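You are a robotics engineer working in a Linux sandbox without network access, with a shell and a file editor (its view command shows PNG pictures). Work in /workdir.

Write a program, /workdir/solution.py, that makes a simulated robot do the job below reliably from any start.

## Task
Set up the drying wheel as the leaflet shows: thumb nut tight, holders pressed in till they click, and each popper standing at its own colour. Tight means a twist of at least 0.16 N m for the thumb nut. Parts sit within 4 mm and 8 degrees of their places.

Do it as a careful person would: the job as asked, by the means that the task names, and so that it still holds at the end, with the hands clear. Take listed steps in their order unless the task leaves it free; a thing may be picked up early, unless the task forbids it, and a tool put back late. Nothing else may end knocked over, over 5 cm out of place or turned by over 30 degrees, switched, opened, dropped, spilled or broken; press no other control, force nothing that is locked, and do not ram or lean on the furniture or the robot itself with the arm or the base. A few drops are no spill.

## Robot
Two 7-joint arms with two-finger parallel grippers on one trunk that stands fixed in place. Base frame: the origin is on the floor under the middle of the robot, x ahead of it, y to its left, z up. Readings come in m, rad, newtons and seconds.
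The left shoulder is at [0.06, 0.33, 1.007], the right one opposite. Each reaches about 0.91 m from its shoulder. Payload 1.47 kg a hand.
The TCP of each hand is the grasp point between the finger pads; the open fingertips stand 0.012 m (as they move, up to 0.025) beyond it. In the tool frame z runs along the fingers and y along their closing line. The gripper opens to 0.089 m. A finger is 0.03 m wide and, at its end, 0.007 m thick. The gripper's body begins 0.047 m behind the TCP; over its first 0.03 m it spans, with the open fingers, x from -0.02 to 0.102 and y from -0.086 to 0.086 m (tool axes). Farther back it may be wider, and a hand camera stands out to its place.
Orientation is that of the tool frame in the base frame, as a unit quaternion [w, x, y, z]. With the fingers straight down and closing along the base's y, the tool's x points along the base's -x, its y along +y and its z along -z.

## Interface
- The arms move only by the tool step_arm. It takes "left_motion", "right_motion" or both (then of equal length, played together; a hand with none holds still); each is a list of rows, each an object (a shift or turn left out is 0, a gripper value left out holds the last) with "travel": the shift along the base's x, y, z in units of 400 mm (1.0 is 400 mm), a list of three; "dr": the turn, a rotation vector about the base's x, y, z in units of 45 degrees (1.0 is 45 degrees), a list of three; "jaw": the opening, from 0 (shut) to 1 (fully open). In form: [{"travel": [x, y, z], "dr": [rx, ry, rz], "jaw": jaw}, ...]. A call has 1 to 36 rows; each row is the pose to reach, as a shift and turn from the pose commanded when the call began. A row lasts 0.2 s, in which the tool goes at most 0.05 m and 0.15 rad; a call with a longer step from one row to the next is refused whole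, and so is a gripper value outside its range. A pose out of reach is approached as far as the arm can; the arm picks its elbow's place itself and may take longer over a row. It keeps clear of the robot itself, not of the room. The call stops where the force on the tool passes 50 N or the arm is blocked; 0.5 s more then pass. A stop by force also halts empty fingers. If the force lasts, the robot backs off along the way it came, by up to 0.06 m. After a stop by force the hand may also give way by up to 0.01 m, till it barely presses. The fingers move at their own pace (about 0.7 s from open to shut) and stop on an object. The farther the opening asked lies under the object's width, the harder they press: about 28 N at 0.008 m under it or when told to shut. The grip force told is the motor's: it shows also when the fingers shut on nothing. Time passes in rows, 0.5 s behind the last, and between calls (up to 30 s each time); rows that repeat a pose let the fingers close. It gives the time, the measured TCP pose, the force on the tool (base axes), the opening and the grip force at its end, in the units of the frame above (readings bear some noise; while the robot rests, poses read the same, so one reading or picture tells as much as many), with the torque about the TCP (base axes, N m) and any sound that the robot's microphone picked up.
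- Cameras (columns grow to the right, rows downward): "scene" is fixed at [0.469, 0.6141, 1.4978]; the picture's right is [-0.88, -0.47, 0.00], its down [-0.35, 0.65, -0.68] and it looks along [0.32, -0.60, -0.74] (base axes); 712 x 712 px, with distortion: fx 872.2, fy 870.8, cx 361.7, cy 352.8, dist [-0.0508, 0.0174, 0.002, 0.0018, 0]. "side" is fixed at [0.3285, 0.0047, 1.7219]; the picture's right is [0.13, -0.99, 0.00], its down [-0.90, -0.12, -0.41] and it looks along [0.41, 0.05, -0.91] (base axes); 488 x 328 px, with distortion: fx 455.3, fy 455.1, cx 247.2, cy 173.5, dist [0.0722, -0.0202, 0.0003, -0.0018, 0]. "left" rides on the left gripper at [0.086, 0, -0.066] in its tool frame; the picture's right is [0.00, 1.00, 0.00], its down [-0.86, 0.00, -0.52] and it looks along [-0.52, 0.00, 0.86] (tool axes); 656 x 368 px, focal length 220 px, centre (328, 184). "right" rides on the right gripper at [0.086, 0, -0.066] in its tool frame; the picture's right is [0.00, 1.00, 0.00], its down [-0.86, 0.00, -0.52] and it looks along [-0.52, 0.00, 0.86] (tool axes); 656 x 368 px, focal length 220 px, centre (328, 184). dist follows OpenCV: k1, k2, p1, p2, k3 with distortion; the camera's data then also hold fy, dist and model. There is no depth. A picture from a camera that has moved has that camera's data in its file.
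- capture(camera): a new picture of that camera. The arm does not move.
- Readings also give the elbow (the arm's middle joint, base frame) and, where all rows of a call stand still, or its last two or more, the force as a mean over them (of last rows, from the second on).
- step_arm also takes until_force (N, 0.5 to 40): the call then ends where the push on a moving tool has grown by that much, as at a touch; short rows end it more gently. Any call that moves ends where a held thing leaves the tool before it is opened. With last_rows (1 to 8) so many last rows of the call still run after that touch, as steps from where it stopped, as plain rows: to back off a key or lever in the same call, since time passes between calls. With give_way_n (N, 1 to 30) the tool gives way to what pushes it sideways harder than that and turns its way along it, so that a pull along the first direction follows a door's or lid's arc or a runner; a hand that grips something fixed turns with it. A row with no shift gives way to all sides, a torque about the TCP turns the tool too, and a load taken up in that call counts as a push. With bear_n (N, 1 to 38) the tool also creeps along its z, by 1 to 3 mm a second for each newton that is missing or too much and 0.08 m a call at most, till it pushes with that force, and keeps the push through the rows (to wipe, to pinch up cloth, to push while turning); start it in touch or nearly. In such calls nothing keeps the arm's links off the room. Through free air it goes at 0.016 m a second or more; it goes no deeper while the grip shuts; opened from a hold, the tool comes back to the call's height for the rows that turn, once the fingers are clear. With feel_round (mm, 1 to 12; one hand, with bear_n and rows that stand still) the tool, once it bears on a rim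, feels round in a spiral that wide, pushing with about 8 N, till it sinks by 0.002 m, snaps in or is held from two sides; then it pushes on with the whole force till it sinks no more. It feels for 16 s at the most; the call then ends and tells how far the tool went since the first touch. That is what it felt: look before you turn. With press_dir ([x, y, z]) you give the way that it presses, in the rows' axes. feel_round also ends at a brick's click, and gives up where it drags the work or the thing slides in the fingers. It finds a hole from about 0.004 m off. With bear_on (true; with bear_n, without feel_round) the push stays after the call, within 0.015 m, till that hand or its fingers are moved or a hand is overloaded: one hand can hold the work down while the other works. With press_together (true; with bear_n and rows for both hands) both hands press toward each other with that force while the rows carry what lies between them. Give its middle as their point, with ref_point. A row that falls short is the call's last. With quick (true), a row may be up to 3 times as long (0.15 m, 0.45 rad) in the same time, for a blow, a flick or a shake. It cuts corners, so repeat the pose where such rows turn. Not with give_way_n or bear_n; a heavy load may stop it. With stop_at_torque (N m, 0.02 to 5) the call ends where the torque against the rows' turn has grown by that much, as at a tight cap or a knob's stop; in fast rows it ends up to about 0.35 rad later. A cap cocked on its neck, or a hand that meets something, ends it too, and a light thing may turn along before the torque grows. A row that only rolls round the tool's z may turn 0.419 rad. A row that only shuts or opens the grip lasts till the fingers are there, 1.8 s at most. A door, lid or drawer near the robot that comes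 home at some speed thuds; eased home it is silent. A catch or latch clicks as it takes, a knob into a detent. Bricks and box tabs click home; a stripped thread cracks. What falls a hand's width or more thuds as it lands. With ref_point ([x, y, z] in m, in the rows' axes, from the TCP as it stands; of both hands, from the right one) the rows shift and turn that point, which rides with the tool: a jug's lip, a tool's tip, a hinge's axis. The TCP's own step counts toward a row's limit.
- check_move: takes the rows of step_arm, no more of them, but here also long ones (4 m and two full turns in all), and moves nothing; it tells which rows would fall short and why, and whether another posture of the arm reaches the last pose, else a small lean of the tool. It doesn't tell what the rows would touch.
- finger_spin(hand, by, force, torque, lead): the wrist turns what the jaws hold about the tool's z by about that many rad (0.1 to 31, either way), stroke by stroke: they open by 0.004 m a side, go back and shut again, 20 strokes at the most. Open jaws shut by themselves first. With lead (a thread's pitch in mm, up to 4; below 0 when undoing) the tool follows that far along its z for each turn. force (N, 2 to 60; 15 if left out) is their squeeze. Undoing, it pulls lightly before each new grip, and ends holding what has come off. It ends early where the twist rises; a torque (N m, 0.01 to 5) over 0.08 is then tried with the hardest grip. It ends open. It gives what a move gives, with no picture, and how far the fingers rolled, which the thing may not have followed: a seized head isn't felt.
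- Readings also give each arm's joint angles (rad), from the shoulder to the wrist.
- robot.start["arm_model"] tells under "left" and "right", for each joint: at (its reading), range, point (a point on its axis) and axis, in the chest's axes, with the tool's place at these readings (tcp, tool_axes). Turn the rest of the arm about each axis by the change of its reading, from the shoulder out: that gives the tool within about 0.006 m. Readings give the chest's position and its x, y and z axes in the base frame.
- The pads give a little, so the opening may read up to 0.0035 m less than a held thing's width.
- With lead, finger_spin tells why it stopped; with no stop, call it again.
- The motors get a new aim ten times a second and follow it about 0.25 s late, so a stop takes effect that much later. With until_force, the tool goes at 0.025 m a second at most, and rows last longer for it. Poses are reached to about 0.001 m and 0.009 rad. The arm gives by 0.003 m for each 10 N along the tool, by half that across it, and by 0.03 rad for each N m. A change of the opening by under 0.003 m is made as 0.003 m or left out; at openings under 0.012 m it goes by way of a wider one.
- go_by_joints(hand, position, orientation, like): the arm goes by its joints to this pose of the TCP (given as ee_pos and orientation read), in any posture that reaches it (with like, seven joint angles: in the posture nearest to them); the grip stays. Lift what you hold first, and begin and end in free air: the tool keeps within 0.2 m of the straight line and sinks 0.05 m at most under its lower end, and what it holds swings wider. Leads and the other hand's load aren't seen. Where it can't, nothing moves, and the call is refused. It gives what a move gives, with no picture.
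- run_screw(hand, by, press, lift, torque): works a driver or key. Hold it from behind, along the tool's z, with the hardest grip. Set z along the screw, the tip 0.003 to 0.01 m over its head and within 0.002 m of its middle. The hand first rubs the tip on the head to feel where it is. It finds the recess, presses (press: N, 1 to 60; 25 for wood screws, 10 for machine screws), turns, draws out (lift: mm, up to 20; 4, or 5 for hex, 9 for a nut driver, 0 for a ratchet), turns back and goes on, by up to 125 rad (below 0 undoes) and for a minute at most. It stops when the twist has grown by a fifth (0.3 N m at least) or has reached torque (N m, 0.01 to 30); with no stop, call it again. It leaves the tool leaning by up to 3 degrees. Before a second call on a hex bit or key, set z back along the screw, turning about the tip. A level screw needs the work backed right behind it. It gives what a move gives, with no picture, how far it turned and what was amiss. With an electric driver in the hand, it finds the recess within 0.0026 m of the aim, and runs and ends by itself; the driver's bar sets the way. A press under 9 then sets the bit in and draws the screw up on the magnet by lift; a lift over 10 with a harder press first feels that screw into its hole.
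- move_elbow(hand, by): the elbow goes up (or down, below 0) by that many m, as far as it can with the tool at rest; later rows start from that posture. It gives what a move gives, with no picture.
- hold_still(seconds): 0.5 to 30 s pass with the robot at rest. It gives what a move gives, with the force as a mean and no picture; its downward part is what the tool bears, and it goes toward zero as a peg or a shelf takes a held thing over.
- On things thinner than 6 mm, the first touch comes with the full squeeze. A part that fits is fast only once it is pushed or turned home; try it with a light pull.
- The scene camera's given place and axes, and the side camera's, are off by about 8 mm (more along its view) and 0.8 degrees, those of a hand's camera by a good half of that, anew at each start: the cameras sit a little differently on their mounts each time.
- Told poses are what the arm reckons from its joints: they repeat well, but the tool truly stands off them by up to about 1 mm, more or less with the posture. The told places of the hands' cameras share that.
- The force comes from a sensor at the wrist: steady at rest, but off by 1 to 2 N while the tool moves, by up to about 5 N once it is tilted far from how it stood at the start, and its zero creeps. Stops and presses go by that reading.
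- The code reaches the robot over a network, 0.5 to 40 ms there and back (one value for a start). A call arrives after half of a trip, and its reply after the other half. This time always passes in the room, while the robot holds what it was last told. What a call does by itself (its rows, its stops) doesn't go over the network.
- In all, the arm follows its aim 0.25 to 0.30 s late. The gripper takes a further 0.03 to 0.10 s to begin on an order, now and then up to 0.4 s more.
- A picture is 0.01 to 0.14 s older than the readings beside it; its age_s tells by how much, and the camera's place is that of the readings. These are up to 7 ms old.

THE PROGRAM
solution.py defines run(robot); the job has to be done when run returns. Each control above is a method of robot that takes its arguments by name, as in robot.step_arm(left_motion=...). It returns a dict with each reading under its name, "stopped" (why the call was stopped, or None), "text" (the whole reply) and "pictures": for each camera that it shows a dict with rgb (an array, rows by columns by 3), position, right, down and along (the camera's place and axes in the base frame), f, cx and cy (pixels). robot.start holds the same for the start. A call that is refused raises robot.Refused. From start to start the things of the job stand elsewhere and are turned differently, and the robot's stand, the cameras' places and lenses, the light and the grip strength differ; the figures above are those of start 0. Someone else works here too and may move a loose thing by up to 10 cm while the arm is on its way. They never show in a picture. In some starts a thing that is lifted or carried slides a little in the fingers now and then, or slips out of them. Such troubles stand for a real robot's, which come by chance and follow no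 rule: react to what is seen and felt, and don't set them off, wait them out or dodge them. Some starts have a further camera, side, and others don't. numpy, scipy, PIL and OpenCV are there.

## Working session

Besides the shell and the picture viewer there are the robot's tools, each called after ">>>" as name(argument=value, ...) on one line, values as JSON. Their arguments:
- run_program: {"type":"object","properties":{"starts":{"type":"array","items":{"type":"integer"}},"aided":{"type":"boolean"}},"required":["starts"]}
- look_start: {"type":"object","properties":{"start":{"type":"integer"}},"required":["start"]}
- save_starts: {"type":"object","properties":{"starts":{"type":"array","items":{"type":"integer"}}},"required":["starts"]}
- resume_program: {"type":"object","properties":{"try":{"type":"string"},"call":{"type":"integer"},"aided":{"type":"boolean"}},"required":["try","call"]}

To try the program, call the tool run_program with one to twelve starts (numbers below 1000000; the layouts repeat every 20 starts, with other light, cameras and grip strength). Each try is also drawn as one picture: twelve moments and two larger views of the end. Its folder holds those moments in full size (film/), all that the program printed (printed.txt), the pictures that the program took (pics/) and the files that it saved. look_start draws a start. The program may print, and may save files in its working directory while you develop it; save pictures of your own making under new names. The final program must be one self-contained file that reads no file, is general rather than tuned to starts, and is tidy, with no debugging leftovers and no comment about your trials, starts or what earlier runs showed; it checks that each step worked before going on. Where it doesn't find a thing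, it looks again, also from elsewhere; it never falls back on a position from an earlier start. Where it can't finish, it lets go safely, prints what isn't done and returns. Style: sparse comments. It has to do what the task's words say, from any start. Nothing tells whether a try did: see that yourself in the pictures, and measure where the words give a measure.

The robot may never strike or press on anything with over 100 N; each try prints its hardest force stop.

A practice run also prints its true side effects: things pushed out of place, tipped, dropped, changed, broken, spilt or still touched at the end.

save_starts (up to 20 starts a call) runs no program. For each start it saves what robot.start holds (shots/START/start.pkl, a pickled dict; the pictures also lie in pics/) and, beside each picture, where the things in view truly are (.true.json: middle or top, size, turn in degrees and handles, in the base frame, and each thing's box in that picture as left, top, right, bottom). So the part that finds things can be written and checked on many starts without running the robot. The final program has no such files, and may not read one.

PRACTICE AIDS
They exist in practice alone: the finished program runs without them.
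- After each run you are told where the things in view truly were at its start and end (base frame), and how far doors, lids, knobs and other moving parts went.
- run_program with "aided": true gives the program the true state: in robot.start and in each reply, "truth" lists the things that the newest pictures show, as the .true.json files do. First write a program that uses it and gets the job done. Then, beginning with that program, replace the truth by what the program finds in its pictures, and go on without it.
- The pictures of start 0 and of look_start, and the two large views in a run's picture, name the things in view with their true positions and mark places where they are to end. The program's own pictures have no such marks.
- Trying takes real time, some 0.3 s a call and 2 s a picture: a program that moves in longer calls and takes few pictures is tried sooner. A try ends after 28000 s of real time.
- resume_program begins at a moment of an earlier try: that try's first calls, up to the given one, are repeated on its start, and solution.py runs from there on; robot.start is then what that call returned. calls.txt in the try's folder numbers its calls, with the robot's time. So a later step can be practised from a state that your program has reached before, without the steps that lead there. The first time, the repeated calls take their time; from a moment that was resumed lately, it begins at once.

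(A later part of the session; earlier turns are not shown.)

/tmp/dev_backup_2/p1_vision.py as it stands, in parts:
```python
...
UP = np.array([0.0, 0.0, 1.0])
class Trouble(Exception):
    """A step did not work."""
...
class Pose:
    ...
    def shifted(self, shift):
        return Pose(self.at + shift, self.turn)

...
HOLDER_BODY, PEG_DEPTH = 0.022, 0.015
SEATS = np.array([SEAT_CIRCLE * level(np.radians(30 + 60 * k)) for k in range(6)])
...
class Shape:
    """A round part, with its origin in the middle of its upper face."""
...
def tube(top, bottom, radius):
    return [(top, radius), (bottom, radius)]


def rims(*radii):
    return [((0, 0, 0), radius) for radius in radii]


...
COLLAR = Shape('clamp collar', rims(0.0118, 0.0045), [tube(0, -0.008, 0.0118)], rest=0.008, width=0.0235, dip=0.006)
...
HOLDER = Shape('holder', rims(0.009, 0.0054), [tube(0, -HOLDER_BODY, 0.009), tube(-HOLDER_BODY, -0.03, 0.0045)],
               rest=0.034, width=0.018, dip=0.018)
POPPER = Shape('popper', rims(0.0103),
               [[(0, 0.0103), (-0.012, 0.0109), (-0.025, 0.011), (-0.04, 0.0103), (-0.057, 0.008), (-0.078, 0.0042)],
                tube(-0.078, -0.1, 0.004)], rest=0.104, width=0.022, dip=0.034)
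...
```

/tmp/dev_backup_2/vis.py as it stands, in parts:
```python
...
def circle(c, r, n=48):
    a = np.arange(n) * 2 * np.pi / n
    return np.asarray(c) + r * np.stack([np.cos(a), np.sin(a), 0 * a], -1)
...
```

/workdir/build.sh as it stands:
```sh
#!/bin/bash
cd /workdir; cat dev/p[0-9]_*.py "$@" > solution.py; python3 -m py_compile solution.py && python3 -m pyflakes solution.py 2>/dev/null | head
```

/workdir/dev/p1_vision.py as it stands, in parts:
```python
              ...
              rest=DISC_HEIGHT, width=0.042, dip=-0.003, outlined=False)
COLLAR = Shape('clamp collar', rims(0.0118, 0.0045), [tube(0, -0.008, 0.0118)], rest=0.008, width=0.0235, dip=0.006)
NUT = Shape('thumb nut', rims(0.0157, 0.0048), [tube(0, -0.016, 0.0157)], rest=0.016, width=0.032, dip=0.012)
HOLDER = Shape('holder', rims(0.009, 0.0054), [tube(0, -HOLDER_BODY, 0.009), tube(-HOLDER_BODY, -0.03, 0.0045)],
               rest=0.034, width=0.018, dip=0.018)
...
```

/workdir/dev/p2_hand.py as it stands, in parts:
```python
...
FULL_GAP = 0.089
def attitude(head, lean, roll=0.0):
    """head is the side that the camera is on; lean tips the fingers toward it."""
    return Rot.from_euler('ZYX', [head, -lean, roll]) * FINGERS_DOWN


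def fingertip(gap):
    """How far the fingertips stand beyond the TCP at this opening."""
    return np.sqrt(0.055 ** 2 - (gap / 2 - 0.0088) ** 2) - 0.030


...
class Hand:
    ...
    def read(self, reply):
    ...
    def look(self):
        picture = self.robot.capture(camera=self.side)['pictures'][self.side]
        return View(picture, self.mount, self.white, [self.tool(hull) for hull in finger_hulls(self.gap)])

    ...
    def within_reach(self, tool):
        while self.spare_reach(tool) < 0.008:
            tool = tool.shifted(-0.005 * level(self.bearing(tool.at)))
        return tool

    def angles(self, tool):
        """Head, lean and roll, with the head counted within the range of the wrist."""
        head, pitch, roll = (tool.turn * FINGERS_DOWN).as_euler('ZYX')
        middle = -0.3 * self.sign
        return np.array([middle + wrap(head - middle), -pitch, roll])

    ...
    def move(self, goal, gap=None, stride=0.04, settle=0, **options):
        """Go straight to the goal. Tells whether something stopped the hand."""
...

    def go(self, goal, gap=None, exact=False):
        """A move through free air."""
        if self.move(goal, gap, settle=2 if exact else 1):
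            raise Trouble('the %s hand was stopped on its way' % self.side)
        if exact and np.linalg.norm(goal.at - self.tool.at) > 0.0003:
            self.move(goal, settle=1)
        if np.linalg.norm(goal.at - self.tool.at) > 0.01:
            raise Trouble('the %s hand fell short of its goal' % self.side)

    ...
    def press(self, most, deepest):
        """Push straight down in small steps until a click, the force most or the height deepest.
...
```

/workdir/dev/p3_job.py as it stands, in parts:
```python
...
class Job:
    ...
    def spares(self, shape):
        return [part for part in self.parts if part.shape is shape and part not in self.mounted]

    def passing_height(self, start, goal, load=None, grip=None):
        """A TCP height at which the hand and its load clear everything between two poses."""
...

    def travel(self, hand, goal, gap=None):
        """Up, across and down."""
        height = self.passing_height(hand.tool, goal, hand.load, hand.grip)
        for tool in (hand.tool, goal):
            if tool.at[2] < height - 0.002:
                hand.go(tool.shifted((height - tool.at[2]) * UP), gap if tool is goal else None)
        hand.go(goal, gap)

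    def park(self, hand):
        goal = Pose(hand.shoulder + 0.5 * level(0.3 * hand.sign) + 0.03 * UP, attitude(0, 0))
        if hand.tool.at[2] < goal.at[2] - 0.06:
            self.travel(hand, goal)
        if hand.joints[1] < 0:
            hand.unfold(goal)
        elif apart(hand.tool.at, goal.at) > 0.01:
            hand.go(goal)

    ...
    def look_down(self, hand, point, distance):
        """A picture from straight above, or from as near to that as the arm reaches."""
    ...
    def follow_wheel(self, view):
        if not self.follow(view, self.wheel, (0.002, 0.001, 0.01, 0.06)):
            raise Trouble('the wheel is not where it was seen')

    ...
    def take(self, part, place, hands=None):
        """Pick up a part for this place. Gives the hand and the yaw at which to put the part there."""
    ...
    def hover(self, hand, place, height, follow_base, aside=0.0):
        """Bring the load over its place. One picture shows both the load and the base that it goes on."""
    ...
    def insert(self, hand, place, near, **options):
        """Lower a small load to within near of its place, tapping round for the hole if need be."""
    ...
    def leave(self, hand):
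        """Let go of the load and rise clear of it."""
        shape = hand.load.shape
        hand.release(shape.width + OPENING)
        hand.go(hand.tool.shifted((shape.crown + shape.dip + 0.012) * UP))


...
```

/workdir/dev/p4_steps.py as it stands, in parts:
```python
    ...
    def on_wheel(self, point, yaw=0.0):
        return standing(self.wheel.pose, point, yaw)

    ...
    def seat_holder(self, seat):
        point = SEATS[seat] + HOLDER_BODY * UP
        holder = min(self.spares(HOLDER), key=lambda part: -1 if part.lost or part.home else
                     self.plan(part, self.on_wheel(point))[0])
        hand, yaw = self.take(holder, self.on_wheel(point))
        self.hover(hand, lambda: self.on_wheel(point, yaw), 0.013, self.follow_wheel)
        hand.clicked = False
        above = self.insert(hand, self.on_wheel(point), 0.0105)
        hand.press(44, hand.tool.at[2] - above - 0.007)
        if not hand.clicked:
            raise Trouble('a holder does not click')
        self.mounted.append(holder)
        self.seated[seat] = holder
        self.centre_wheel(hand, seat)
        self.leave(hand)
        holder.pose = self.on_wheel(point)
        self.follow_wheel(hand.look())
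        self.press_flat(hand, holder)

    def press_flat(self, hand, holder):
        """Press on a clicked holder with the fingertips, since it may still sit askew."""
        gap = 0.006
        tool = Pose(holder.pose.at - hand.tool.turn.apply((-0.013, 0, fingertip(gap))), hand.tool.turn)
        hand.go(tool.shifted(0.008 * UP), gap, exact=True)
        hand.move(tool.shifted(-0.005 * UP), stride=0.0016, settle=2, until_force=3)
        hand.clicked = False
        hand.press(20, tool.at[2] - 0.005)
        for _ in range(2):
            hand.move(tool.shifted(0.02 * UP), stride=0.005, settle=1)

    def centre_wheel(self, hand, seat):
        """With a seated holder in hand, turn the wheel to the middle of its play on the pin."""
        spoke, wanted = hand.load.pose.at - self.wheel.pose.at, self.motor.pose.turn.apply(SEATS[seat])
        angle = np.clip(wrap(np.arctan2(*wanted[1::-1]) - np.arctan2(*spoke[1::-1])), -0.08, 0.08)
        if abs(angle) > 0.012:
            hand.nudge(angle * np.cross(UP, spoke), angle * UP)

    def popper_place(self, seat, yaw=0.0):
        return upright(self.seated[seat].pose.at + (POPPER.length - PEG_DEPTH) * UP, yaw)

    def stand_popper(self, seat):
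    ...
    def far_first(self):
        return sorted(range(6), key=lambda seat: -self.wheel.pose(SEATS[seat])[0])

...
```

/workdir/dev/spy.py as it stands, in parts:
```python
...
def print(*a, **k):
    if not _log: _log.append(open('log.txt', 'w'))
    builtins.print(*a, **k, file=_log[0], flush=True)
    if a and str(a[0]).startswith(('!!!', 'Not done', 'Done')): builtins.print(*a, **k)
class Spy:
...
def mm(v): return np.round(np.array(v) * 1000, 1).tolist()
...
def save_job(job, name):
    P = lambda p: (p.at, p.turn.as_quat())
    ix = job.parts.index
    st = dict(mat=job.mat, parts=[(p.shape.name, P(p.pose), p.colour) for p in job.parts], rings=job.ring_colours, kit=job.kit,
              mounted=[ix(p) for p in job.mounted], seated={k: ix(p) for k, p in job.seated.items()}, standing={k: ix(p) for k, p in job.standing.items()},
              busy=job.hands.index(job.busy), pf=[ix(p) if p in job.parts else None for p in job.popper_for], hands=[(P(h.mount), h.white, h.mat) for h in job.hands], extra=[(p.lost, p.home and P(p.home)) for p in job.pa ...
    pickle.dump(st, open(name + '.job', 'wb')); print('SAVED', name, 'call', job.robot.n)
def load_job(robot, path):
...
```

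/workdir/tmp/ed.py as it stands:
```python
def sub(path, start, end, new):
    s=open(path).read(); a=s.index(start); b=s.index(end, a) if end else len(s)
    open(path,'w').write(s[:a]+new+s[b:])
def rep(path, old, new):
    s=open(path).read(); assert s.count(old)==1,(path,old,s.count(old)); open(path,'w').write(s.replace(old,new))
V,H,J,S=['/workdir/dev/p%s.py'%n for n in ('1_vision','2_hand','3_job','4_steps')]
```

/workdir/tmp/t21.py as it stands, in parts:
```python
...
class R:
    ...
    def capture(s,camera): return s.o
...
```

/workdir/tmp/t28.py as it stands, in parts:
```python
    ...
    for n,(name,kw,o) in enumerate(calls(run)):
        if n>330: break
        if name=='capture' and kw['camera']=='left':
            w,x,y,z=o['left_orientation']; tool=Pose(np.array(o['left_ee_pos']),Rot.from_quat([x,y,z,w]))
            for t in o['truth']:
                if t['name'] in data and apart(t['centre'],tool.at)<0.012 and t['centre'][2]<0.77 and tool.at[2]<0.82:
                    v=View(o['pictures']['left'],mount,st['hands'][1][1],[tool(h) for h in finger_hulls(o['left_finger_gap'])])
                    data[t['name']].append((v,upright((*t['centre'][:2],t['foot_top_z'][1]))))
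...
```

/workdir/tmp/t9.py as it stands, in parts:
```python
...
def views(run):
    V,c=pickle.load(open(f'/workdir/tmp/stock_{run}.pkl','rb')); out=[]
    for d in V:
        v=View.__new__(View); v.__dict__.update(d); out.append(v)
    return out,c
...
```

View /workdir/tmp/a.png

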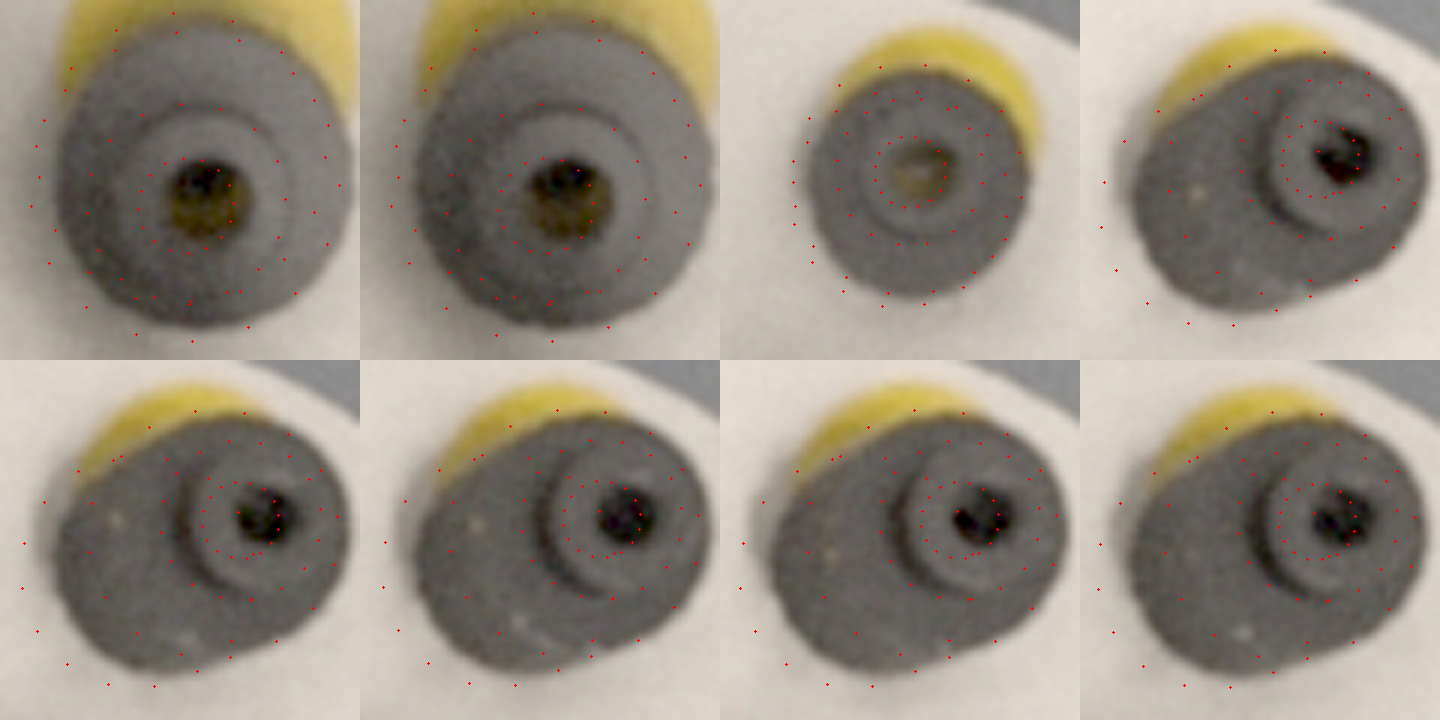

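```bash
cd /workdir; python3 - <<'E'
s=open('tmp/t28.py').read()
s=s.replace("        if n>330: break\n","        if n>330: break\n        if 'left_orientation' in o: L=o\n").replace("o['left_orientation']; tool=Pose(np.array(o['left_ee_pos'])","L['left_orientation']; tool=Pose(np.array(L['left_ee_pos'])").replace("o['left_finger_gap']","L['left_finger_gap']")
open('tmp/t28.py','w').write(s)
E
python3 tmp/t28.py
```

```text
{'thumb nut': 20, 'clamp collar': 20}
0.0157 0.0048 0.016 ('met 0.638', array([-0.23, -0.18, -0.57]), array([0.49, 0.7 , 0.79]))
0.0157 0.0048 0.012 ('met 0.700', array([-0.21, -0.18, -0.53]), array([0.53, 0.56, 0.66]))
0.016 0.0048 0.012 ('met 0.702', array([-0.78,  0.36, -1.94]), array([0.54, 0.55, 0.66]))
0.016 0.0043 0.012 ('met 0.733', array([-0.59,  0.19, -1.7 ]), array([0.47, 0.58, 0.64]))
0.016 0.004 0.012 ('met 0.678', array([-0.57,  0.18, -1.62]), array([0.46, 0.59, 0.62]))
0.016 0.0043 0.01 ('met 0.795', array([-0.42,  0.  , -1.35]), array([0.46, 0.56, 0.54]))
0.016 0.0043 0.011 ('met 0.763', array([-0.54,  0.14, -1.6 ]), array([0.45, 0.57, 0.56]))
0.016 0.0043 0.013 ('met 0.702', array([-0.58,  0.17, -1.68]), array([0.45, 0.6 , 0.65]))
0.0157 0.0043 0.011 ('met 0.764', array([ 0.11, -0.48, -0.09]), array([0.46, 0.58, 0.55]))
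0.0118 0.0045 ('met 0.739', array([-0.57, -0.06, -0.38]), array([0.47, 0.54, 0.74]))
0.012 0.0045 ('met 0.734', array([-1.32, -0.03, -1.54]), array([0.41, 0.54, 0.76]))
0.012 0.005 ('met 0.851', array([-1.36,  0.01, -1.58]), array([0.51, 0.54, 0.68]))
0.0118 0.005 ('met 0.848', array([-0.62, -0.01, -0.49]), array([0.37, 0.54, 0.66]))
0.012 0.0055 ('met 0.728', array([-1.54, -0.  , -1.89]), array([0.56, 0.54, 0.79]))
0.0115 0.005 ('met 0.826', array([ 0.56, -0.03,  1.17]), array([0.72, 0.54, 0.56]))
```

```bash
cd /workdir; python3 - <<'E'
s=open('tmp/t28.py').read()
import re
s=re.sub(r"for R,hole,h in \[.*\]:","for R,hole,h in [(0.0157,0.0044,0.010),(0.0157,0.0046,0.010),(0.0157,0.0044,0.009),(0.0157,0.0044,0.008),(0.0156,0.0045,0.0095)]:",s)
s=re.sub(r"for R,hole in \[.*\]:","for R,hole in [(0.0117,0.0049),(0.0117,0.005),(0.0117,0.0051),(0.0116,0.005)]:",s)
open('tmp/t28.py','w').write(s)
E
python3 tmp/t28.py
```

```text
{'thumb nut': 20, 'clamp collar': 20}
0.0157 0.0044 0.01 ('met 0.804', array([ 0.23, -0.62,  0.15]), array([0.46, 0.58, 0.52]))
0.0157 0.0046 0.01 ('met 0.775', array([ 0.19, -0.59,  0.11]), array([0.46, 0.57, 0.51]))
0.0157 0.0044 0.009 ('met 0.797', array([ 0.42, -0.82,  0.5 ]), array([0.45, 0.57, 0.54]))
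0.0157 0.0044 0.008 ('met 0.743', array([ 0.57, -0.95,  0.75]), array([0.44, 0.57, 0.55]))
0.0156 0.0045 0.0095 ('met 0.797', array([ 0.52, -0.92,  0.81]), array([0.46, 0.57, 0.52]))
0.0117 0.0049 ('met 0.845', array([-0.2 , -0.03,  0.14]), array([0.48, 0.53, 0.63]))
0.0117 0.005 ('met 0.841', array([-0.23, -0.02,  0.08]), array([0.46, 0.53, 0.63]))
0.0117 0.0051 ('met 0.827', array([-0.28, -0.02, -0.  ]), array([0.45, 0.53, 0.65]))
0.0116 0.005 ('met 0.835', array([ 0.16, -0.03,  0.63]), array([0.58, 0.54, 0.6 ]))
```

View /workdir/tmp/a.png

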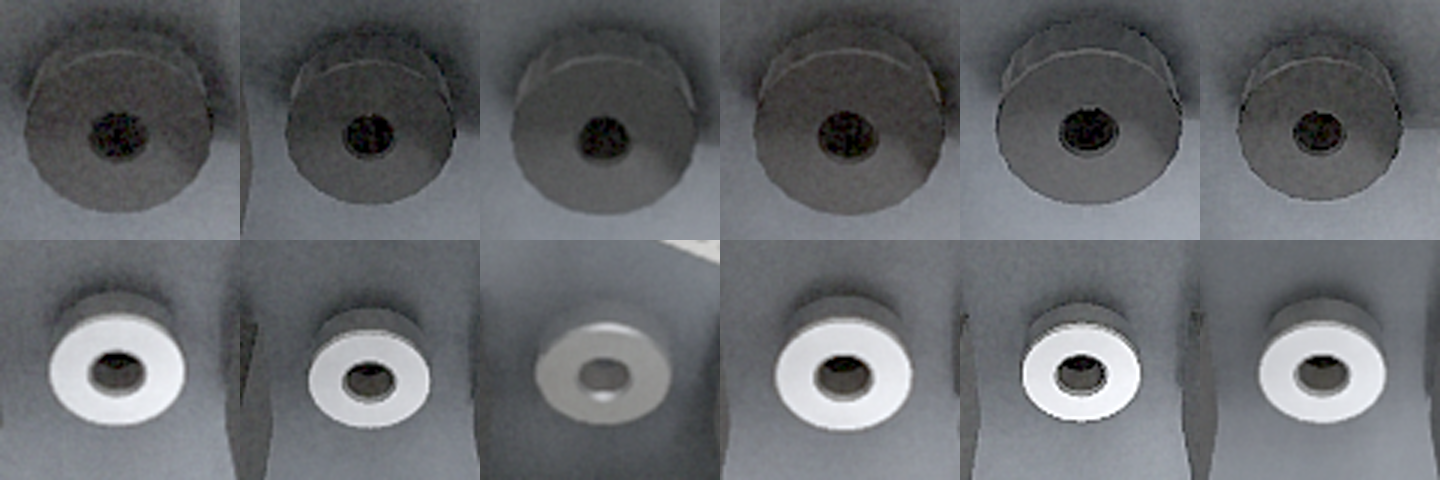

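```bash
cd /workdir; cat > tmp/e1.py <<'E'
exec(open('/workdir/tmp/ed.py').read())
sub(V,"COLLAR = Shape(","HOLDER = Shape(",
"""COLLAR = Shape('clamp collar', rims(0.0117, 0.005), [tube(0, -0.008, 0.0117)], rest=0.008, width=0.0235, dip=0.006)
NUT = Shape('thumb nut', rims(0.01575, 0.0044), [tube(0, -0.01, 0.01575), tube(-0.01, -0.016, 0.0098)],
            rest=0.016, width=0.032, dip=0.012)
""")
sub(S,"        hand.clicked = False\n        above = self.insert","    def centre_wheel",
'''        hand.clicked = False
        above = self.insert(hand, self.on_wheel(point), 0.0105)
        hand.press(20, hand.tool.at[2] - above - 0.005)
        if hand.clicked:
            self.centre_wheel(hand, seat)
        self.leave(hand)
        self.follow_wheel(hand.look())
        holder.pose = self.on_wheel(point)
        self.press_home(hand, holder)
        self.mounted.append(holder)
        self.seated[seat] = holder

    def press_home(self, hand, holder):
        """Press on a holder with the edge of the fingertips until it has clicked and sits flat."""
        gap, (head, lean, _) = 0.006, hand.angles(hand.tool)
        turn = attitude(head, max(lean, 0.2))
        tool = Pose(holder.pose.at - turn.apply((-0.015, 0, fingertip(gap))), turn)
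        hand.go(tool.shifted(0.011 * UP), gap, exact=True)
        if hand.move(tool.shifted(-0.005 * UP), stride=0.0016, settle=2, until_force=3) and not hand.clicked:
            hand.press(45, tool.at[2] - 0.007)
        clicked, hand.clicked = hand.clicked, False
        if clicked:
            hand.press(18, tool.at[2] - 0.005)
        for _ in range(2):
            hand.move(tool.shifted(0.02 * UP), stride=0.005, settle=1)
        if not clicked:
            raise Trouble('a holder does not click')

''')
sub(J,"    def travel(self","    def park(",
'''    def travel(self, hand, goal, gap=None):
        """Up, across and, feeling the way, down."""
        height = self.passing_height(hand.tool, goal, hand.load, hand.grip)
        if hand.tool.at[2] < height - 0.002:
            hand.go(hand.tool.shifted((height - hand.tool.at[2]) * UP))
        hand.go(goal.shifted(max(height - goal.at[2], 0) * UP), gap)
        if goal.at[2] < height:
            hand.go(goal, stride=0.005, until_force=10)

''')
rep(H,"""    def go(self, goal, gap=None, exact=False):
        \"\"\"A move through free air.\"\"\"
        if self.move(goal, gap, settle=2 if exact else 1):""","""    def go(self, goal, gap=None, exact=False, **options):
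        \"\"\"A move through free air.\"\"\"
        if self.move(goal, gap, settle=2 if exact else 1, **options):""")
E
python3 tmp/e1.py; cat >> dev/spy.py <<'E'
# practice drops: open the fingers somewhere on the next level carry
SLIP = {'armed': None}
_play = Hand.play
def play(hand, rows, **options):
    far = np.linalg.norm(rows[-1].get('travel', [0, 0, 0])[:2]) * 0.4
    if SLIP['armed'] is not None and hand.load and far > 0.05:
        i = int(SLIP['armed'] * (len(rows) - 1)); SLIP['armed'] = None
        rows = [dict(r) for r in rows[:i + 3]]
        for r in rows[i:]: r['jaw'] = (hand.load.shape.width + 0.012) / FULL_GAP
        print('!!! practice drop of', hand.load.shape.name, 'call', hand.robot.n)
        hand.robot.step_arm(**{hand.side + '_motion': rows})
        rows, options = [{'jaw': 0}] * 2, {}
    return _play(hand, rows, **options)
Hand.play = play
E
cat > dev/exp5.py <<'E'
import os
def run(robot):
    o = robot.hold_still(seconds=0.5)
    robot.start = {**pickle.load(open('/workdir/shots/1/start.pkl','rb')), **o}
    job = load_job(Spy(robot), '/workdir/runs/%s/%s.job' % (RUN, JOB))
    rng = np.random.default_rng(SEED)
    shape = HOLDER if not job.seated else POPPER
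    out = []
    for seat in job.far_first():
        if shape is POPPER and rng.random() < 0.3:
            job.stand_popper(seat); continue
        part = job.spares(HOLDER)[rng.integers(len(job.spares(HOLDER)))] if shape is HOLDER else job.popper_for[seat]
        place = (lambda yaw=0: job.on_wheel(SEATS[seat] + HOLDER_BODY * UP, yaw)) if shape is HOLDER else (lambda yaw=0: job.popper_place(seat, yaw))
        try:
            hand, yaw = job.take(part, place())
            SLIP['armed'] = rng.random()
            job.hover(hand, lambda: place(yaw), 0.02, lambda v: None)
        except Trouble as t:
            print(t)
        hand = job.busy; at = part.pose.at; views = []
        job.parts.remove(part)
        for dx, dy in ((0, 0), (-0.09, 0.0), (0.04, 0.08), (0.04, -0.08)):
            job.look_down(hand, (at[0] + dx, at[1] + dy, job.mat), 0.27); views.append(job.robot.n)
        o = job.robot.capture(camera='scene')
        out.append(dict(shape=shape.name, at=at, views=views, scene=job.robot.n, home=part.home.at, colour=part.colour))
        save_job(job, 'drop%d' % len(out))
        print('!!!', mm(at), [(*np.round(np.array(t['centre']) * 1000).astype(int).tolist(), t['tilt']) for t in o['truth'] if t['tilt'] > 8])
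    pickle.dump(out, open('drops.pkl', 'wb'))
E
cat > tmp/mk.sh <<'E'
#!/bin/bash
# usage: mk.sh expfile RUN JOB SEED [extra python]
cd /workdir; printf "RUN, JOB, SEED = '%s', '%s', %s\n%s\n" "$2" "$3" "$4" "$5" > /tmp/params.py; ./build.sh dev/spy.py /tmp/params.py dev/$1.py; grep "SAVED $3 " runs/$2/log.txt
E
chmod +x tmp/mk.sh; tmp/mk.sh exp5 026_start23 tighten_nut 1
```

```text
SAVED tighten_nut call 167
```

>>> resume_program(try="026_start23", call=167, aided=true)

```text
start 23: the program ran to its end; ended at 528 s after 127 calls; force stops 0; side effects: none; picture: runs/028_start23/film.png
truly, at the start (base frame, m): turner motor middle [0.676, 0.025, 0.801], turned -90.0 degrees; drying wheel middle [0.756, -0.155, 0.761], turned -150.0 degrees; clamp collar middle [0.596, -0.11, 0.753], turned -90.0 degrees; popper middle [0.741, 0.215, 0.806], turned 60.0 degrees; popper middle [0.811, 0.27, 0.806], turned 85.0 degrees; popper middle [0.741, 0.16, 0.806], turned 110.0 degrees; popper middle [0.811, 0.16, 0.806], turned 60.0 degrees; popper middle [0.811, 0.215, 0.806], turned 85.0 degrees; popper middle [0.741, 0.27, 0.806], turned 110.0 degrees; thumb nut middle [0.596, -0.185, 0.757], turned -90.0 degrees; lure holder middle [0.656, 0.27, 0.768], turned -90.0 degrees; lure holder middle [0.656, 0.215, 0.768], turned -90.0 degrees; lure holder middle [0.656, 0.16, 0.768], turned -90.0 degrees; lure holder middle [0.586, 0.27, 0.768], turned -90.0 degrees; lure holder middle [0.586, 0.215, 0.768], turned -90.0 degrees; lure holder middle [0.586, 0.16, 0.768], turned -90.0 degrees
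truly, at the end (base frame, m): turner motor middle [0.676, 0.025, 0.801], turned -90.0 degrees; drying wheel middle [0.676, 0.025, 0.823], turned -92.0 degrees; clamp collar middle [0.676, 0.025, 0.839], turned -116.0 degrees; popper middle [0.741, 0.215, 0.806], turned 60.0 degrees; popper middle [0.811, 0.27, 0.806], turned 85.0 degrees; popper middle [0.741, 0.16, 0.806], turned 110.0 degrees; popper middle [0.811, 0.16, 0.806], turned 60.0 degrees; popper middle [0.811, 0.215, 0.806], turned 85.0 degrees; popper middle [0.741, 0.27, 0.806], turned 110.0 degrees; thumb nut middle [0.676, 0.025, 0.851], turned -64.0 degrees; lure holder middle [0.709, 0.223, 0.758], turned -90.0 degrees; lure holder middle [0.62, 0.105, 0.758], turned -23.0 degrees; lure holder middle [0.639, 0.05, 0.828], turned 4.0 degrees; lure holder middle [0.61, 0.214, 0.764], turned -89.0 degrees; lure holder middle [0.612, 0.139, 0.764], turned -74.0 degrees; lure holder middle [0.735, 0.068, 0.828], turned -109.0 degrees
!!! practice drop of holder call 10
!!! [733.3, 55.4, 894.3] [(735, 68, 828, 90)]
!!! practice drop of holder call 31
!!! [690.3, 145.3, 904.2] [(709, 223, 758, 90), (735, 68, 828, 90)]
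!!! practice drop of holder call 52
!!! [647.8, 149.9, 895.6] [(709, 223, 758, 90), (735, 68, 828, 90)]
!!! practice drop of holder call 73
!!! [648.6, 32.5, 903.4] [(709, 223, 758, 90), (735, 68, 828, 90)]
!!! practice drop of holder call 94
!!! [621.1, 58.9, 896.7] [(709, 223, 758, 90), (620, 105, 758, 90), (735, 68, 828, 90)]
!!! practice drop of holder call 115
!!! [618.5, -6.0, 903.8] [(709, 223, 758, 90), (620, 105, 758, 90), (639, 50, 828, 90), (735, 68, 828, 90)]
```

```bash
cd /workdir; ls runs/028_start23/pics | tail -8; tmp/mk.sh exp5 026_start23 seat_holder0 2; cp runs/028_start23/pics/$(ls runs/028_start23/pics | grep scene.png | tail -1) tmp/a.png
```

```text
326_left.json
326_left.png
328_left.json
328_left.png
330_left.json
330_left.png
331_scene.json
331_scene.png
SAVED seat_holder0 call 409
```

View /workdir/tmp/a.png

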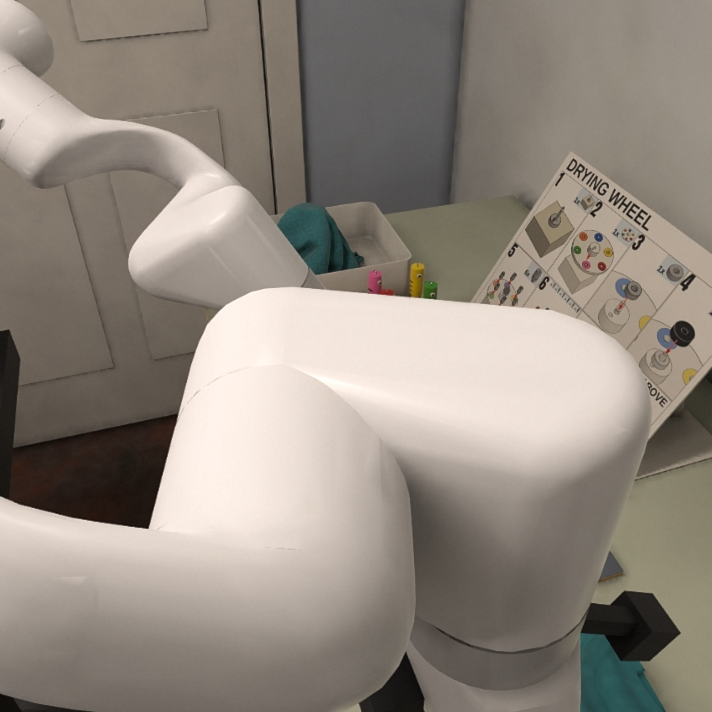

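```bash
cd /workdir; python3 - <<'E'
import cv2,numpy as np
g=lambda n:cv2.imread('/workdir/runs/028_start23/pics/%s_left.png'%n)
cv2.imwrite('tmp/a.png',cv2.resize(g('328'),None,fx=2,fy=2,interpolation=cv2.INTER_CUBIC))
E
```

```text
(no output)
```

View /workdir/tmp/a.png

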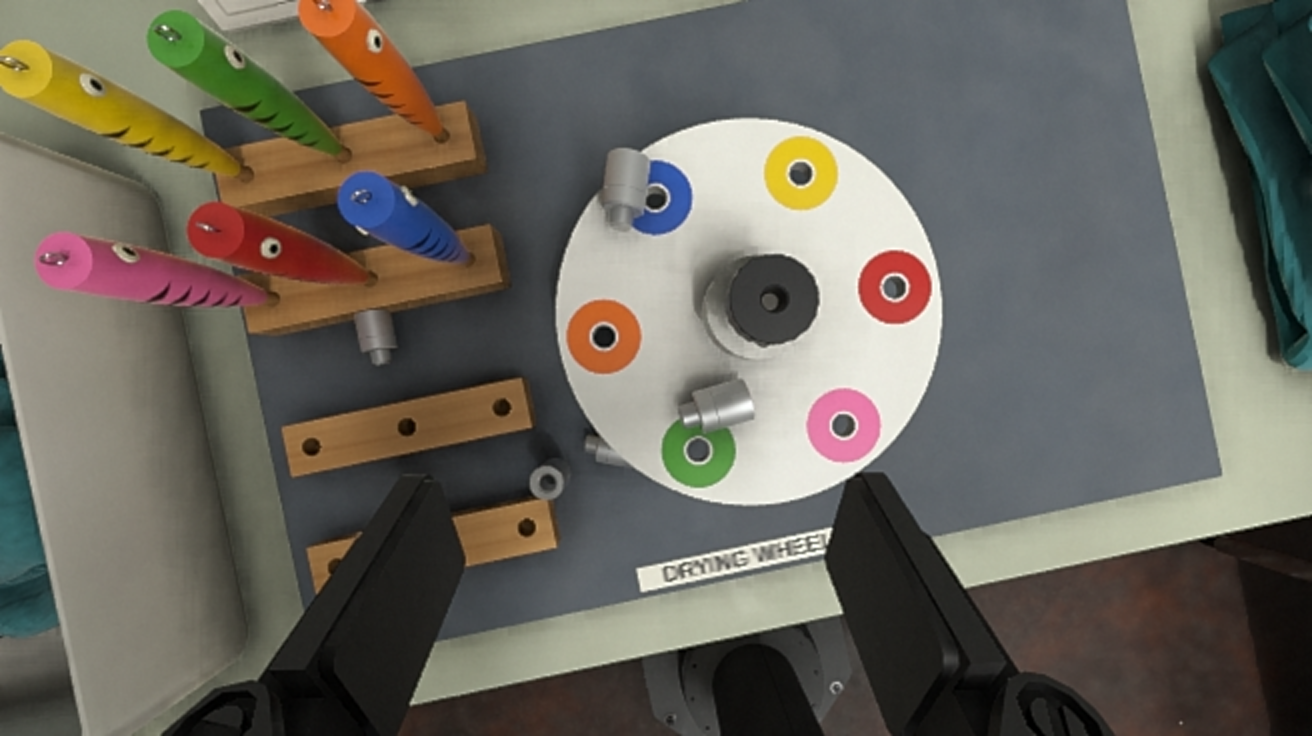

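>>> resume_program(try="026_start23", call=409, aided=true)

```text
start 23: the program ran to its end; ended at 886 s after 143 calls; force stops 0; side effects: dw lure0 on the floor; picture: runs/029_start23/film.png
truly, at the start (base frame, m): turner motor middle [0.676, 0.025, 0.801], turned -90.0 degrees; drying wheel middle [0.756, -0.155, 0.761], turned -150.0 degrees; clamp collar middle [0.596, -0.11, 0.753], turned -90.0 degrees; popper middle [0.741, 0.215, 0.806], turned 60.0 degrees; popper middle [0.811, 0.27, 0.806], turned 85.0 degrees; popper middle [0.741, 0.16, 0.806], turned 110.0 degrees; popper middle [0.811, 0.16, 0.806], turned 60.0 degrees; popper middle [0.811, 0.215, 0.806], turned 85.0 degrees; popper middle [0.741, 0.27, 0.806], turned 110.0 degrees; thumb nut middle [0.596, -0.185, 0.757], turned -90.0 degrees; lure holder middle [0.656, 0.27, 0.768], turned -90.0 degrees; lure holder middle [0.656, 0.215, 0.768], turned -90.0 degrees; lure holder middle [0.656, 0.16, 0.768], turned -90.0 degrees; lure holder middle [0.586, 0.27, 0.768], turned -90.0 degrees; lure holder middle [0.586, 0.215, 0.768], turned -90.0 degrees; lure holder middle [0.586, 0.16, 0.768], turned -90.0 degrees
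truly, at the end (base frame, m): drying wheel middle [0.676, 0.025, 0.823], turned -92.0 degrees; popper middle [0.874, -0.257, 0.01], turned -55.0 degrees; popper middle [0.732, -0.01, 0.879], turned 103.0 degrees; popper middle [0.734, 0.055, 0.879], turned 152.0 degrees; popper middle [0.811, 0.102, 0.765], turned -10.0 degrees; popper middle [0.622, 0.059, 0.879], turned 68.0 degrees; popper middle [0.619, -0.005, 0.879], turned 64.0 degrees; thumb nut middle [0.676, 0.025, 0.851], turned -64.0 degrees; lure holder middle [0.622, 0.06, 0.826], turned -50.0 degrees; lure holder middle [0.674, -0.04, 0.826], turned -87.0 degrees; lure holder middle [0.679, 0.09, 0.826], turned -85.0 degrees; lure holder middle [0.619, -0.005, 0.826], turned -54.0 degrees; lure holder middle [0.734, 0.055, 0.826], turned -72.0 degrees; lure holder middle [0.731, -0.01, 0.826], turned -118.0 degrees; drying wheel kit board middle [0.696, 0.025, 0.753], turned -90.0 degrees; folded teal t-shirt middle [0.682, -0.402, 0.792], turned -90.0 degrees
!!! practice drop of popper call 66
!!! [731.5, 118.1, 975.6] [(811, 102, 765, 98)]
!!! practice drop of popper call 89
!!! [673.3, -39.8, 1042.1] [(874, -257, 10, 86), (811, 102, 765, 98)]
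```

```bash
cd /workdir; cat > dev/exp5.py <<'E'
def run(robot):
    o = robot.hold_still(seconds=0.5)
    robot.start = {**pickle.load(open('/workdir/shots/1/start.pkl','rb')), **o}
    job = load_job(Spy(robot), '/workdir/runs/%s/%s.job' % (RUN, JOB))
    rng = np.random.default_rng(SEED)
    out = []
    todo = [(POPPER, s) for s in job.far_first()] if job.seated else [(COLLAR, 0), (NUT, 0)] + [(HOLDER, s) for s in job.far_first()]
    for shape, seat in todo:
        if shape is POPPER and rng.random() < 0.2:
            job.stand_popper(seat); continue
        part = job.spares(shape)[rng.integers(len(job.spares(shape)))] if shape is not POPPER else job.popper_for[seat]
        point = SEATS[seat] + HOLDER_BODY * UP if shape is HOLDER else 0.045 * UP
        place = (lambda yaw=0: job.on_wheel(point, yaw)) if shape is not POPPER else (lambda yaw=0: job.popper_place(seat, yaw))
        try:
            hand, yaw = job.take(part, place())
            SLIP['armed'] = rng.random() * 0.9
            job.hover(hand, lambda: place(yaw), 0.02, lambda v: None)
        except Trouble as t:
            print(t)
        hand = job.busy; at = part.pose.at; views = []
        job.parts.remove(part)
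        if hand.tool.at[2] < 1.0: hand.go(hand.within_reach(hand.tool.shifted(0.03 * UP)))
        for off in [np.zeros(3), *circle((0, 0, 0), 0.1, 4)]:
            job.look_down(hand, (at[0] + off[0], at[1] + off[1], job.mat), 0.29); views.append(job.robot.n)
        out.append(dict(shape=shape.name, at=at, views=views, home=part.home and part.home.at, colour=part.colour))
        save_job(job, 'drop%d' % len(out))
    pickle.dump(out, open('drops.pkl', 'wb'))
E
tmp/mk.sh exp5 026_start21 mount_wheel 3
```

```text
SAVED mount_wheel call 60
```

>>> resume_program(try="026_start21", call=60, aided=true)

```text
start 21: the program ran to its end; ended at 335 s after 195 calls; force stops 0; side effects: none; picture: runs/030_start21/film.png
truly, at the start (base frame, m): turner motor middle [0.676, 0.025, 0.801], turned -90.0 degrees; drying wheel middle [0.756, -0.155, 0.761], turned -150.0 degrees; clamp collar middle [0.596, -0.11, 0.753], turned -90.0 degrees; popper middle [0.741, 0.215, 0.806], turned 60.0 degrees; popper middle [0.811, 0.27, 0.806], turned 85.0 degrees; popper middle [0.741, 0.16, 0.806], turned 110.0 degrees; popper middle [0.811, 0.16, 0.806], turned 60.0 degrees; popper middle [0.811, 0.215, 0.806], turned 85.0 degrees; popper middle [0.741, 0.27, 0.806], turned 110.0 degrees; thumb nut middle [0.596, -0.185, 0.757], turned -90.0 degrees; lure holder middle [0.656, 0.27, 0.768], turned -90.0 degrees; lure holder middle [0.656, 0.215, 0.768], turned -90.0 degrees; lure holder middle [0.656, 0.16, 0.768], turned -90.0 degrees; lure holder middle [0.586, 0.27, 0.768], turned -90.0 degrees; lure holder middle [0.586, 0.215, 0.768], turned -90.0 degrees; lure holder middle [0.586, 0.16, 0.768], turned -90.0 degrees
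truly, at the end (base frame, m): turner motor middle [0.676, 0.025, 0.801], turned -90.0 degrees; drying wheel middle [0.677, 0.025, 0.823], turned -92.0 degrees; clamp collar middle [0.597, -0.142, 0.753], turned 68.0 degrees; popper middle [0.741, 0.215, 0.806], turned 60.0 degrees; popper middle [0.811, 0.27, 0.806], turned 85.0 degrees; popper middle [0.741, 0.16, 0.806], turned 110.0 degrees; popper middle [0.811, 0.16, 0.806], turned 60.0 degrees; popper middle [0.811, 0.215, 0.806], turned 85.0 degrees; popper middle [0.741, 0.27, 0.806], turned 110.0 degrees; thumb nut middle [0.613, -0.118, 0.757], turned -97.0 degrees; lure holder middle [0.65, 0.18, 0.77], turned 15.0 degrees; lure holder middle [0.675, 0.137, 0.758], turned 168.0 degrees; lure holder middle [0.69, 0.116, 0.764], turned -74.0 degrees; lure holder middle [0.596, 0.25, 0.776], turned -93.0 degrees; lure holder middle [0.586, 0.215, 0.768], turned -90.0 degrees; lure holder middle [0.554, 0.181, 0.758], turned 91.0 degrees
!!! practice drop of clamp collar call 24
!!! practice drop of thumb nut call 48
!!! practice drop of holder call 72
!!! practice drop of holder call 94
!!! practice drop of holder call 117
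!!! practice drop of holder call 140
!!! practice drop of holder call 181
```

```bash
cd /workdir; tmp/mk.sh exp5 024_start14 mount_wheel 4;  grep "SAVED seat_holder0" runs/024_start14/log.txt runs/024_start15/log.txt;  grep "SAVED mount_wheel" runs/024_start15/log.txt
```

```text
SAVED mount_wheel call 59
runs/024_start14/log.txt:SAVED seat_holder0 call 298
runs/024_start15/log.txt:SAVED seat_holder0 call 302
SAVED mount_wheel call 59
```

>>> resume_program(try="024_start14", call=59, aided=true)

```text
start 14: the program ran to its end; ended at 357 s after 206 calls; force stops 0; side effects: dw collar on the floor; picture: runs/031_start14/film.png
truly, at the start (base frame, m): turner motor middle [0.676, 0.025, 0.801], turned -90.0 degrees; drying wheel middle [0.756, -0.155, 0.761], turned -150.0 degrees; clamp collar middle [0.596, -0.11, 0.753], turned -90.0 degrees; popper middle [0.741, 0.215, 0.806], turned 60.0 degrees; popper middle [0.811, 0.27, 0.806], turned 85.0 degrees; popper middle [0.741, 0.16, 0.806], turned 110.0 degrees; popper middle [0.811, 0.16, 0.806], turned 60.0 degrees; popper middle [0.811, 0.215, 0.806], turned 85.0 degrees; popper middle [0.741, 0.27, 0.806], turned 110.0 degrees; thumb nut middle [0.596, -0.185, 0.757], turned -90.0 degrees; lure holder middle [0.656, 0.27, 0.768], turned -90.0 degrees; lure holder middle [0.656, 0.215, 0.768], turned -90.0 degrees; lure holder middle [0.656, 0.16, 0.768], turned -90.0 degrees; lure holder middle [0.586, 0.27, 0.768], turned -90.0 degrees; lure holder middle [0.586, 0.215, 0.768], turned -90.0 degrees; lure holder middle [0.586, 0.16, 0.768], turned -90.0 degrees
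truly, at the end (base frame, m): turner motor middle [0.676, 0.025, 0.801], turned -90.0 degrees; drying wheel middle [0.676, 0.025, 0.823], turned -91.0 degrees; clamp collar middle [1.156, -0.6, 0.004], turned 171.0 degrees; popper middle [0.741, 0.215, 0.806], turned 60.0 degrees; popper middle [0.811, 0.27, 0.806], turned 85.0 degrees; popper middle [0.741, 0.16, 0.806], turned 110.0 degrees; popper middle [0.811, 0.16, 0.806], turned 60.0 degrees; popper middle [0.811, 0.215, 0.806], turned 85.0 degrees; popper middle [0.741, 0.27, 0.806], turned 110.0 degrees; thumb nut middle [0.63, -0.101, 0.757], turned -104.0 degrees; lure holder middle [0.62, 0.17, 0.758], turned -39.0 degrees; lure holder middle [0.609, 0.135, 0.758], turned -75.0 degrees; lure holder middle [0.691, 0.139, 0.758], turned -23.0 degrees; lure holder middle [0.625, 0.228, 0.758], turned 100.0 degrees; lure holder middle [0.634, 0.116, 0.758], turned -84.0 degrees; lure holder middle [0.574, 0.0, 0.758], turned -83.0 degrees
!!! practice drop of clamp collar call 30
!!! practice drop of thumb nut call 54
!!! practice drop of holder call 78
!!! practice drop of holder call 101
!!! practice drop of holder call 124
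!!! practice drop of holder call 146
!!! practice drop of holder call 169
!!! practice drop of holder call 192
```

```bash
cd /workdir; tmp/mk.sh exp5 024_start15 seat_holder0 5
```

```text
SAVED seat_holder0 call 302
```

>>> resume_program(try="024_start15", call=302, aided=true)

```text
start 15: the program crashed; ended at 771 s after 202 calls; force stops 0; side effects: dw lure3 is still touched; picture: runs/032_start15/film.png
truly, at the start (base frame, m): turner motor middle [0.676, 0.025, 0.801], turned -90.0 degrees; drying wheel middle [0.756, -0.155, 0.761], turned -150.0 degrees; clamp collar middle [0.596, -0.11, 0.753], turned -90.0 degrees; popper middle [0.741, 0.215, 0.806], turned 60.0 degrees; popper middle [0.811, 0.27, 0.806], turned 85.0 degrees; popper middle [0.741, 0.16, 0.806], turned 110.0 degrees; popper middle [0.811, 0.16, 0.806], turned 60.0 degrees; popper middle [0.811, 0.215, 0.806], turned 85.0 degrees; popper middle [0.741, 0.27, 0.806], turned 110.0 degrees; thumb nut middle [0.596, -0.185, 0.757], turned -90.0 degrees; lure holder middle [0.656, 0.27, 0.768], turned -90.0 degrees; lure holder middle [0.656, 0.215, 0.768], turned -90.0 degrees; lure holder middle [0.656, 0.16, 0.768], turned -90.0 degrees; lure holder middle [0.586, 0.27, 0.768], turned -90.0 degrees; lure holder middle [0.586, 0.215, 0.768], turned -90.0 degrees; lure holder middle [0.586, 0.16, 0.768], turned -90.0 degrees
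truly, at the end (base frame, m): turner motor middle [0.676, 0.025, 0.801], turned -90.0 degrees; drying wheel middle [0.676, 0.026, 0.823], turned -88.0 degrees; clamp collar middle [0.677, 0.025, 0.839], turned -114.0 degrees; popper middle [0.741, 0.215, 0.806], turned 60.0 degrees; popper middle [0.784, 0.144, 0.759], turned 16.0 degrees; popper middle [0.742, -0.027, 0.759], turned -7.0 degrees; popper middle [0.675, 0.089, 0.893], turned 52.0 degrees; popper middle [0.811, 0.215, 0.806], turned 85.0 degrees; popper middle [0.741, 0.27, 0.806], turned 110.0 degrees; thumb nut middle [0.676, 0.025, 0.851], turned -65.0 degrees; lure holder middle [0.619, 0.056, 0.826], turned -47.0 degrees; lure holder middle [0.679, -0.039, 0.827], turned -83.0 degrees; lure holder middle [0.674, 0.091, 0.826], turned -82.0 degrees; lure holder middle [0.621, -0.009, 0.827], turned -52.0 degrees; lure holder middle [0.731, 0.06, 0.826], turned -75.0 degrees; lure holder middle [0.734, -0.005, 0.827], turned -118.0 degrees
!!! practice drop of popper call 11
!!! practice drop of popper call 34
Traceback (most recent call last):
  File "solution.py", line 1360, in run
    job.stand_popper(seat); continue
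    ~~~~~~~~~~~~~~~~^^^^^^
  File "solution.py", line 1182, in stand_popper
    self.insert(hand, self.popper_place(seat), 0.006)
    ~~~~~~~~~~~^^^^^^^^^^^^^^^^^^^^^^^^^^^^^^^^^^^^^^
  File "solution.py", line 1017, in insert
    raise Trouble('the %s does not go into its place' % hand.load.shape.name)
<run_path>.Trouble: the popper does not go into its place
```

```bash
cd /workdir; grep -v TOUCH runs/032_start15/log.txt | cut -c1-200 | awk '/lower/{printf "%s ", $3; next} {print}' | tail -12; python3 - <<'E'
import cv2,numpy as np,glob
fs=sorted(glob.glob('/workdir/runs/032_start15/pics/*_left.png')); print([f[-12:-9] for f in fs][-6:])
cv2.imwrite('tmp/a.png',cv2.resize(cv2.imread(fs[-1])[20:330,130:530],None,fx=2.5,fy=2.5,interpolation=cv2.INTER_CUBIC))
E
```

```text
  #50 follow popper True met 0.57 [814.5, 165.6, 853.7] d [3.8, 5.5, -0.1] yaw 0.0 tilt 0.0
  #54 follow popper False met 0.35 [814.5, 165.6, 853.7] d [0.0, 0.0, 0.0] yaw 0.0 tilt 0.0
PLAN popper [814.6, 165.9, 853.0] -> [675.6, 89.8, 925.9] cost 2.07 left [24.0, 7.7, -21.3]
  #60 follow popper True met 0.48 [814.2, 165.7, 853.0] d [-0.4, -0.3, -0.0] yaw 0.0 tilt 0.0
  #64 follow popper False met 0.33 [814.2, 165.7, 853.0] d [0.0, 0.0, 0.0] yaw 0.0 tilt 0.0
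PLAN popper [814.3, 165.7, 853.0] -> [675.6, 89.8, 925.9] cost 2.05 left [24.0, 7.7, -21.3]
  #70 follow popper True met 0.54 [813.8, 165.8, 853.0] d [-0.5, 0.1, -0.0] yaw 0.0 tilt 0.0
  #73 follow popper True met 0.46 [814.5, 165.9, 852.9] d [0.7, 0.2, -0.1] yaw 0.0 tilt 0.0
  #79 load popper met 0.63 d(tool) [-0.6, -0.6, 0.0] rot [0.0, 2.7, 0.0] gap 0.022 ('ERR', [3.9, 0.3, -0.3], 3)
  #79 follow wheel True met 0.99 [674.5, 24.7, 819.2] d [-0.3, -0.1, 0.3] yaw 179.2 tilt 0.2
  #79 follow holder True met 0.72 [675.3, 90.0, 841.1] d [-0.2, 0.3, -0.0] yaw -0.3 tilt 0.2
14.4 14.3 14.3 14.2 14.0 14.0 14.4 14.1 14.1 14.2 14.2 14.1 14.2 14.1 14.1 14.4 14.3 14.1 14.0 14.1 14.0 14.2 14.0 14.0 14.1 14.1 14.2 14.2 14.0 14.2 14.2 13.7 ['403', '407', '410', '413', '416', '422']
```

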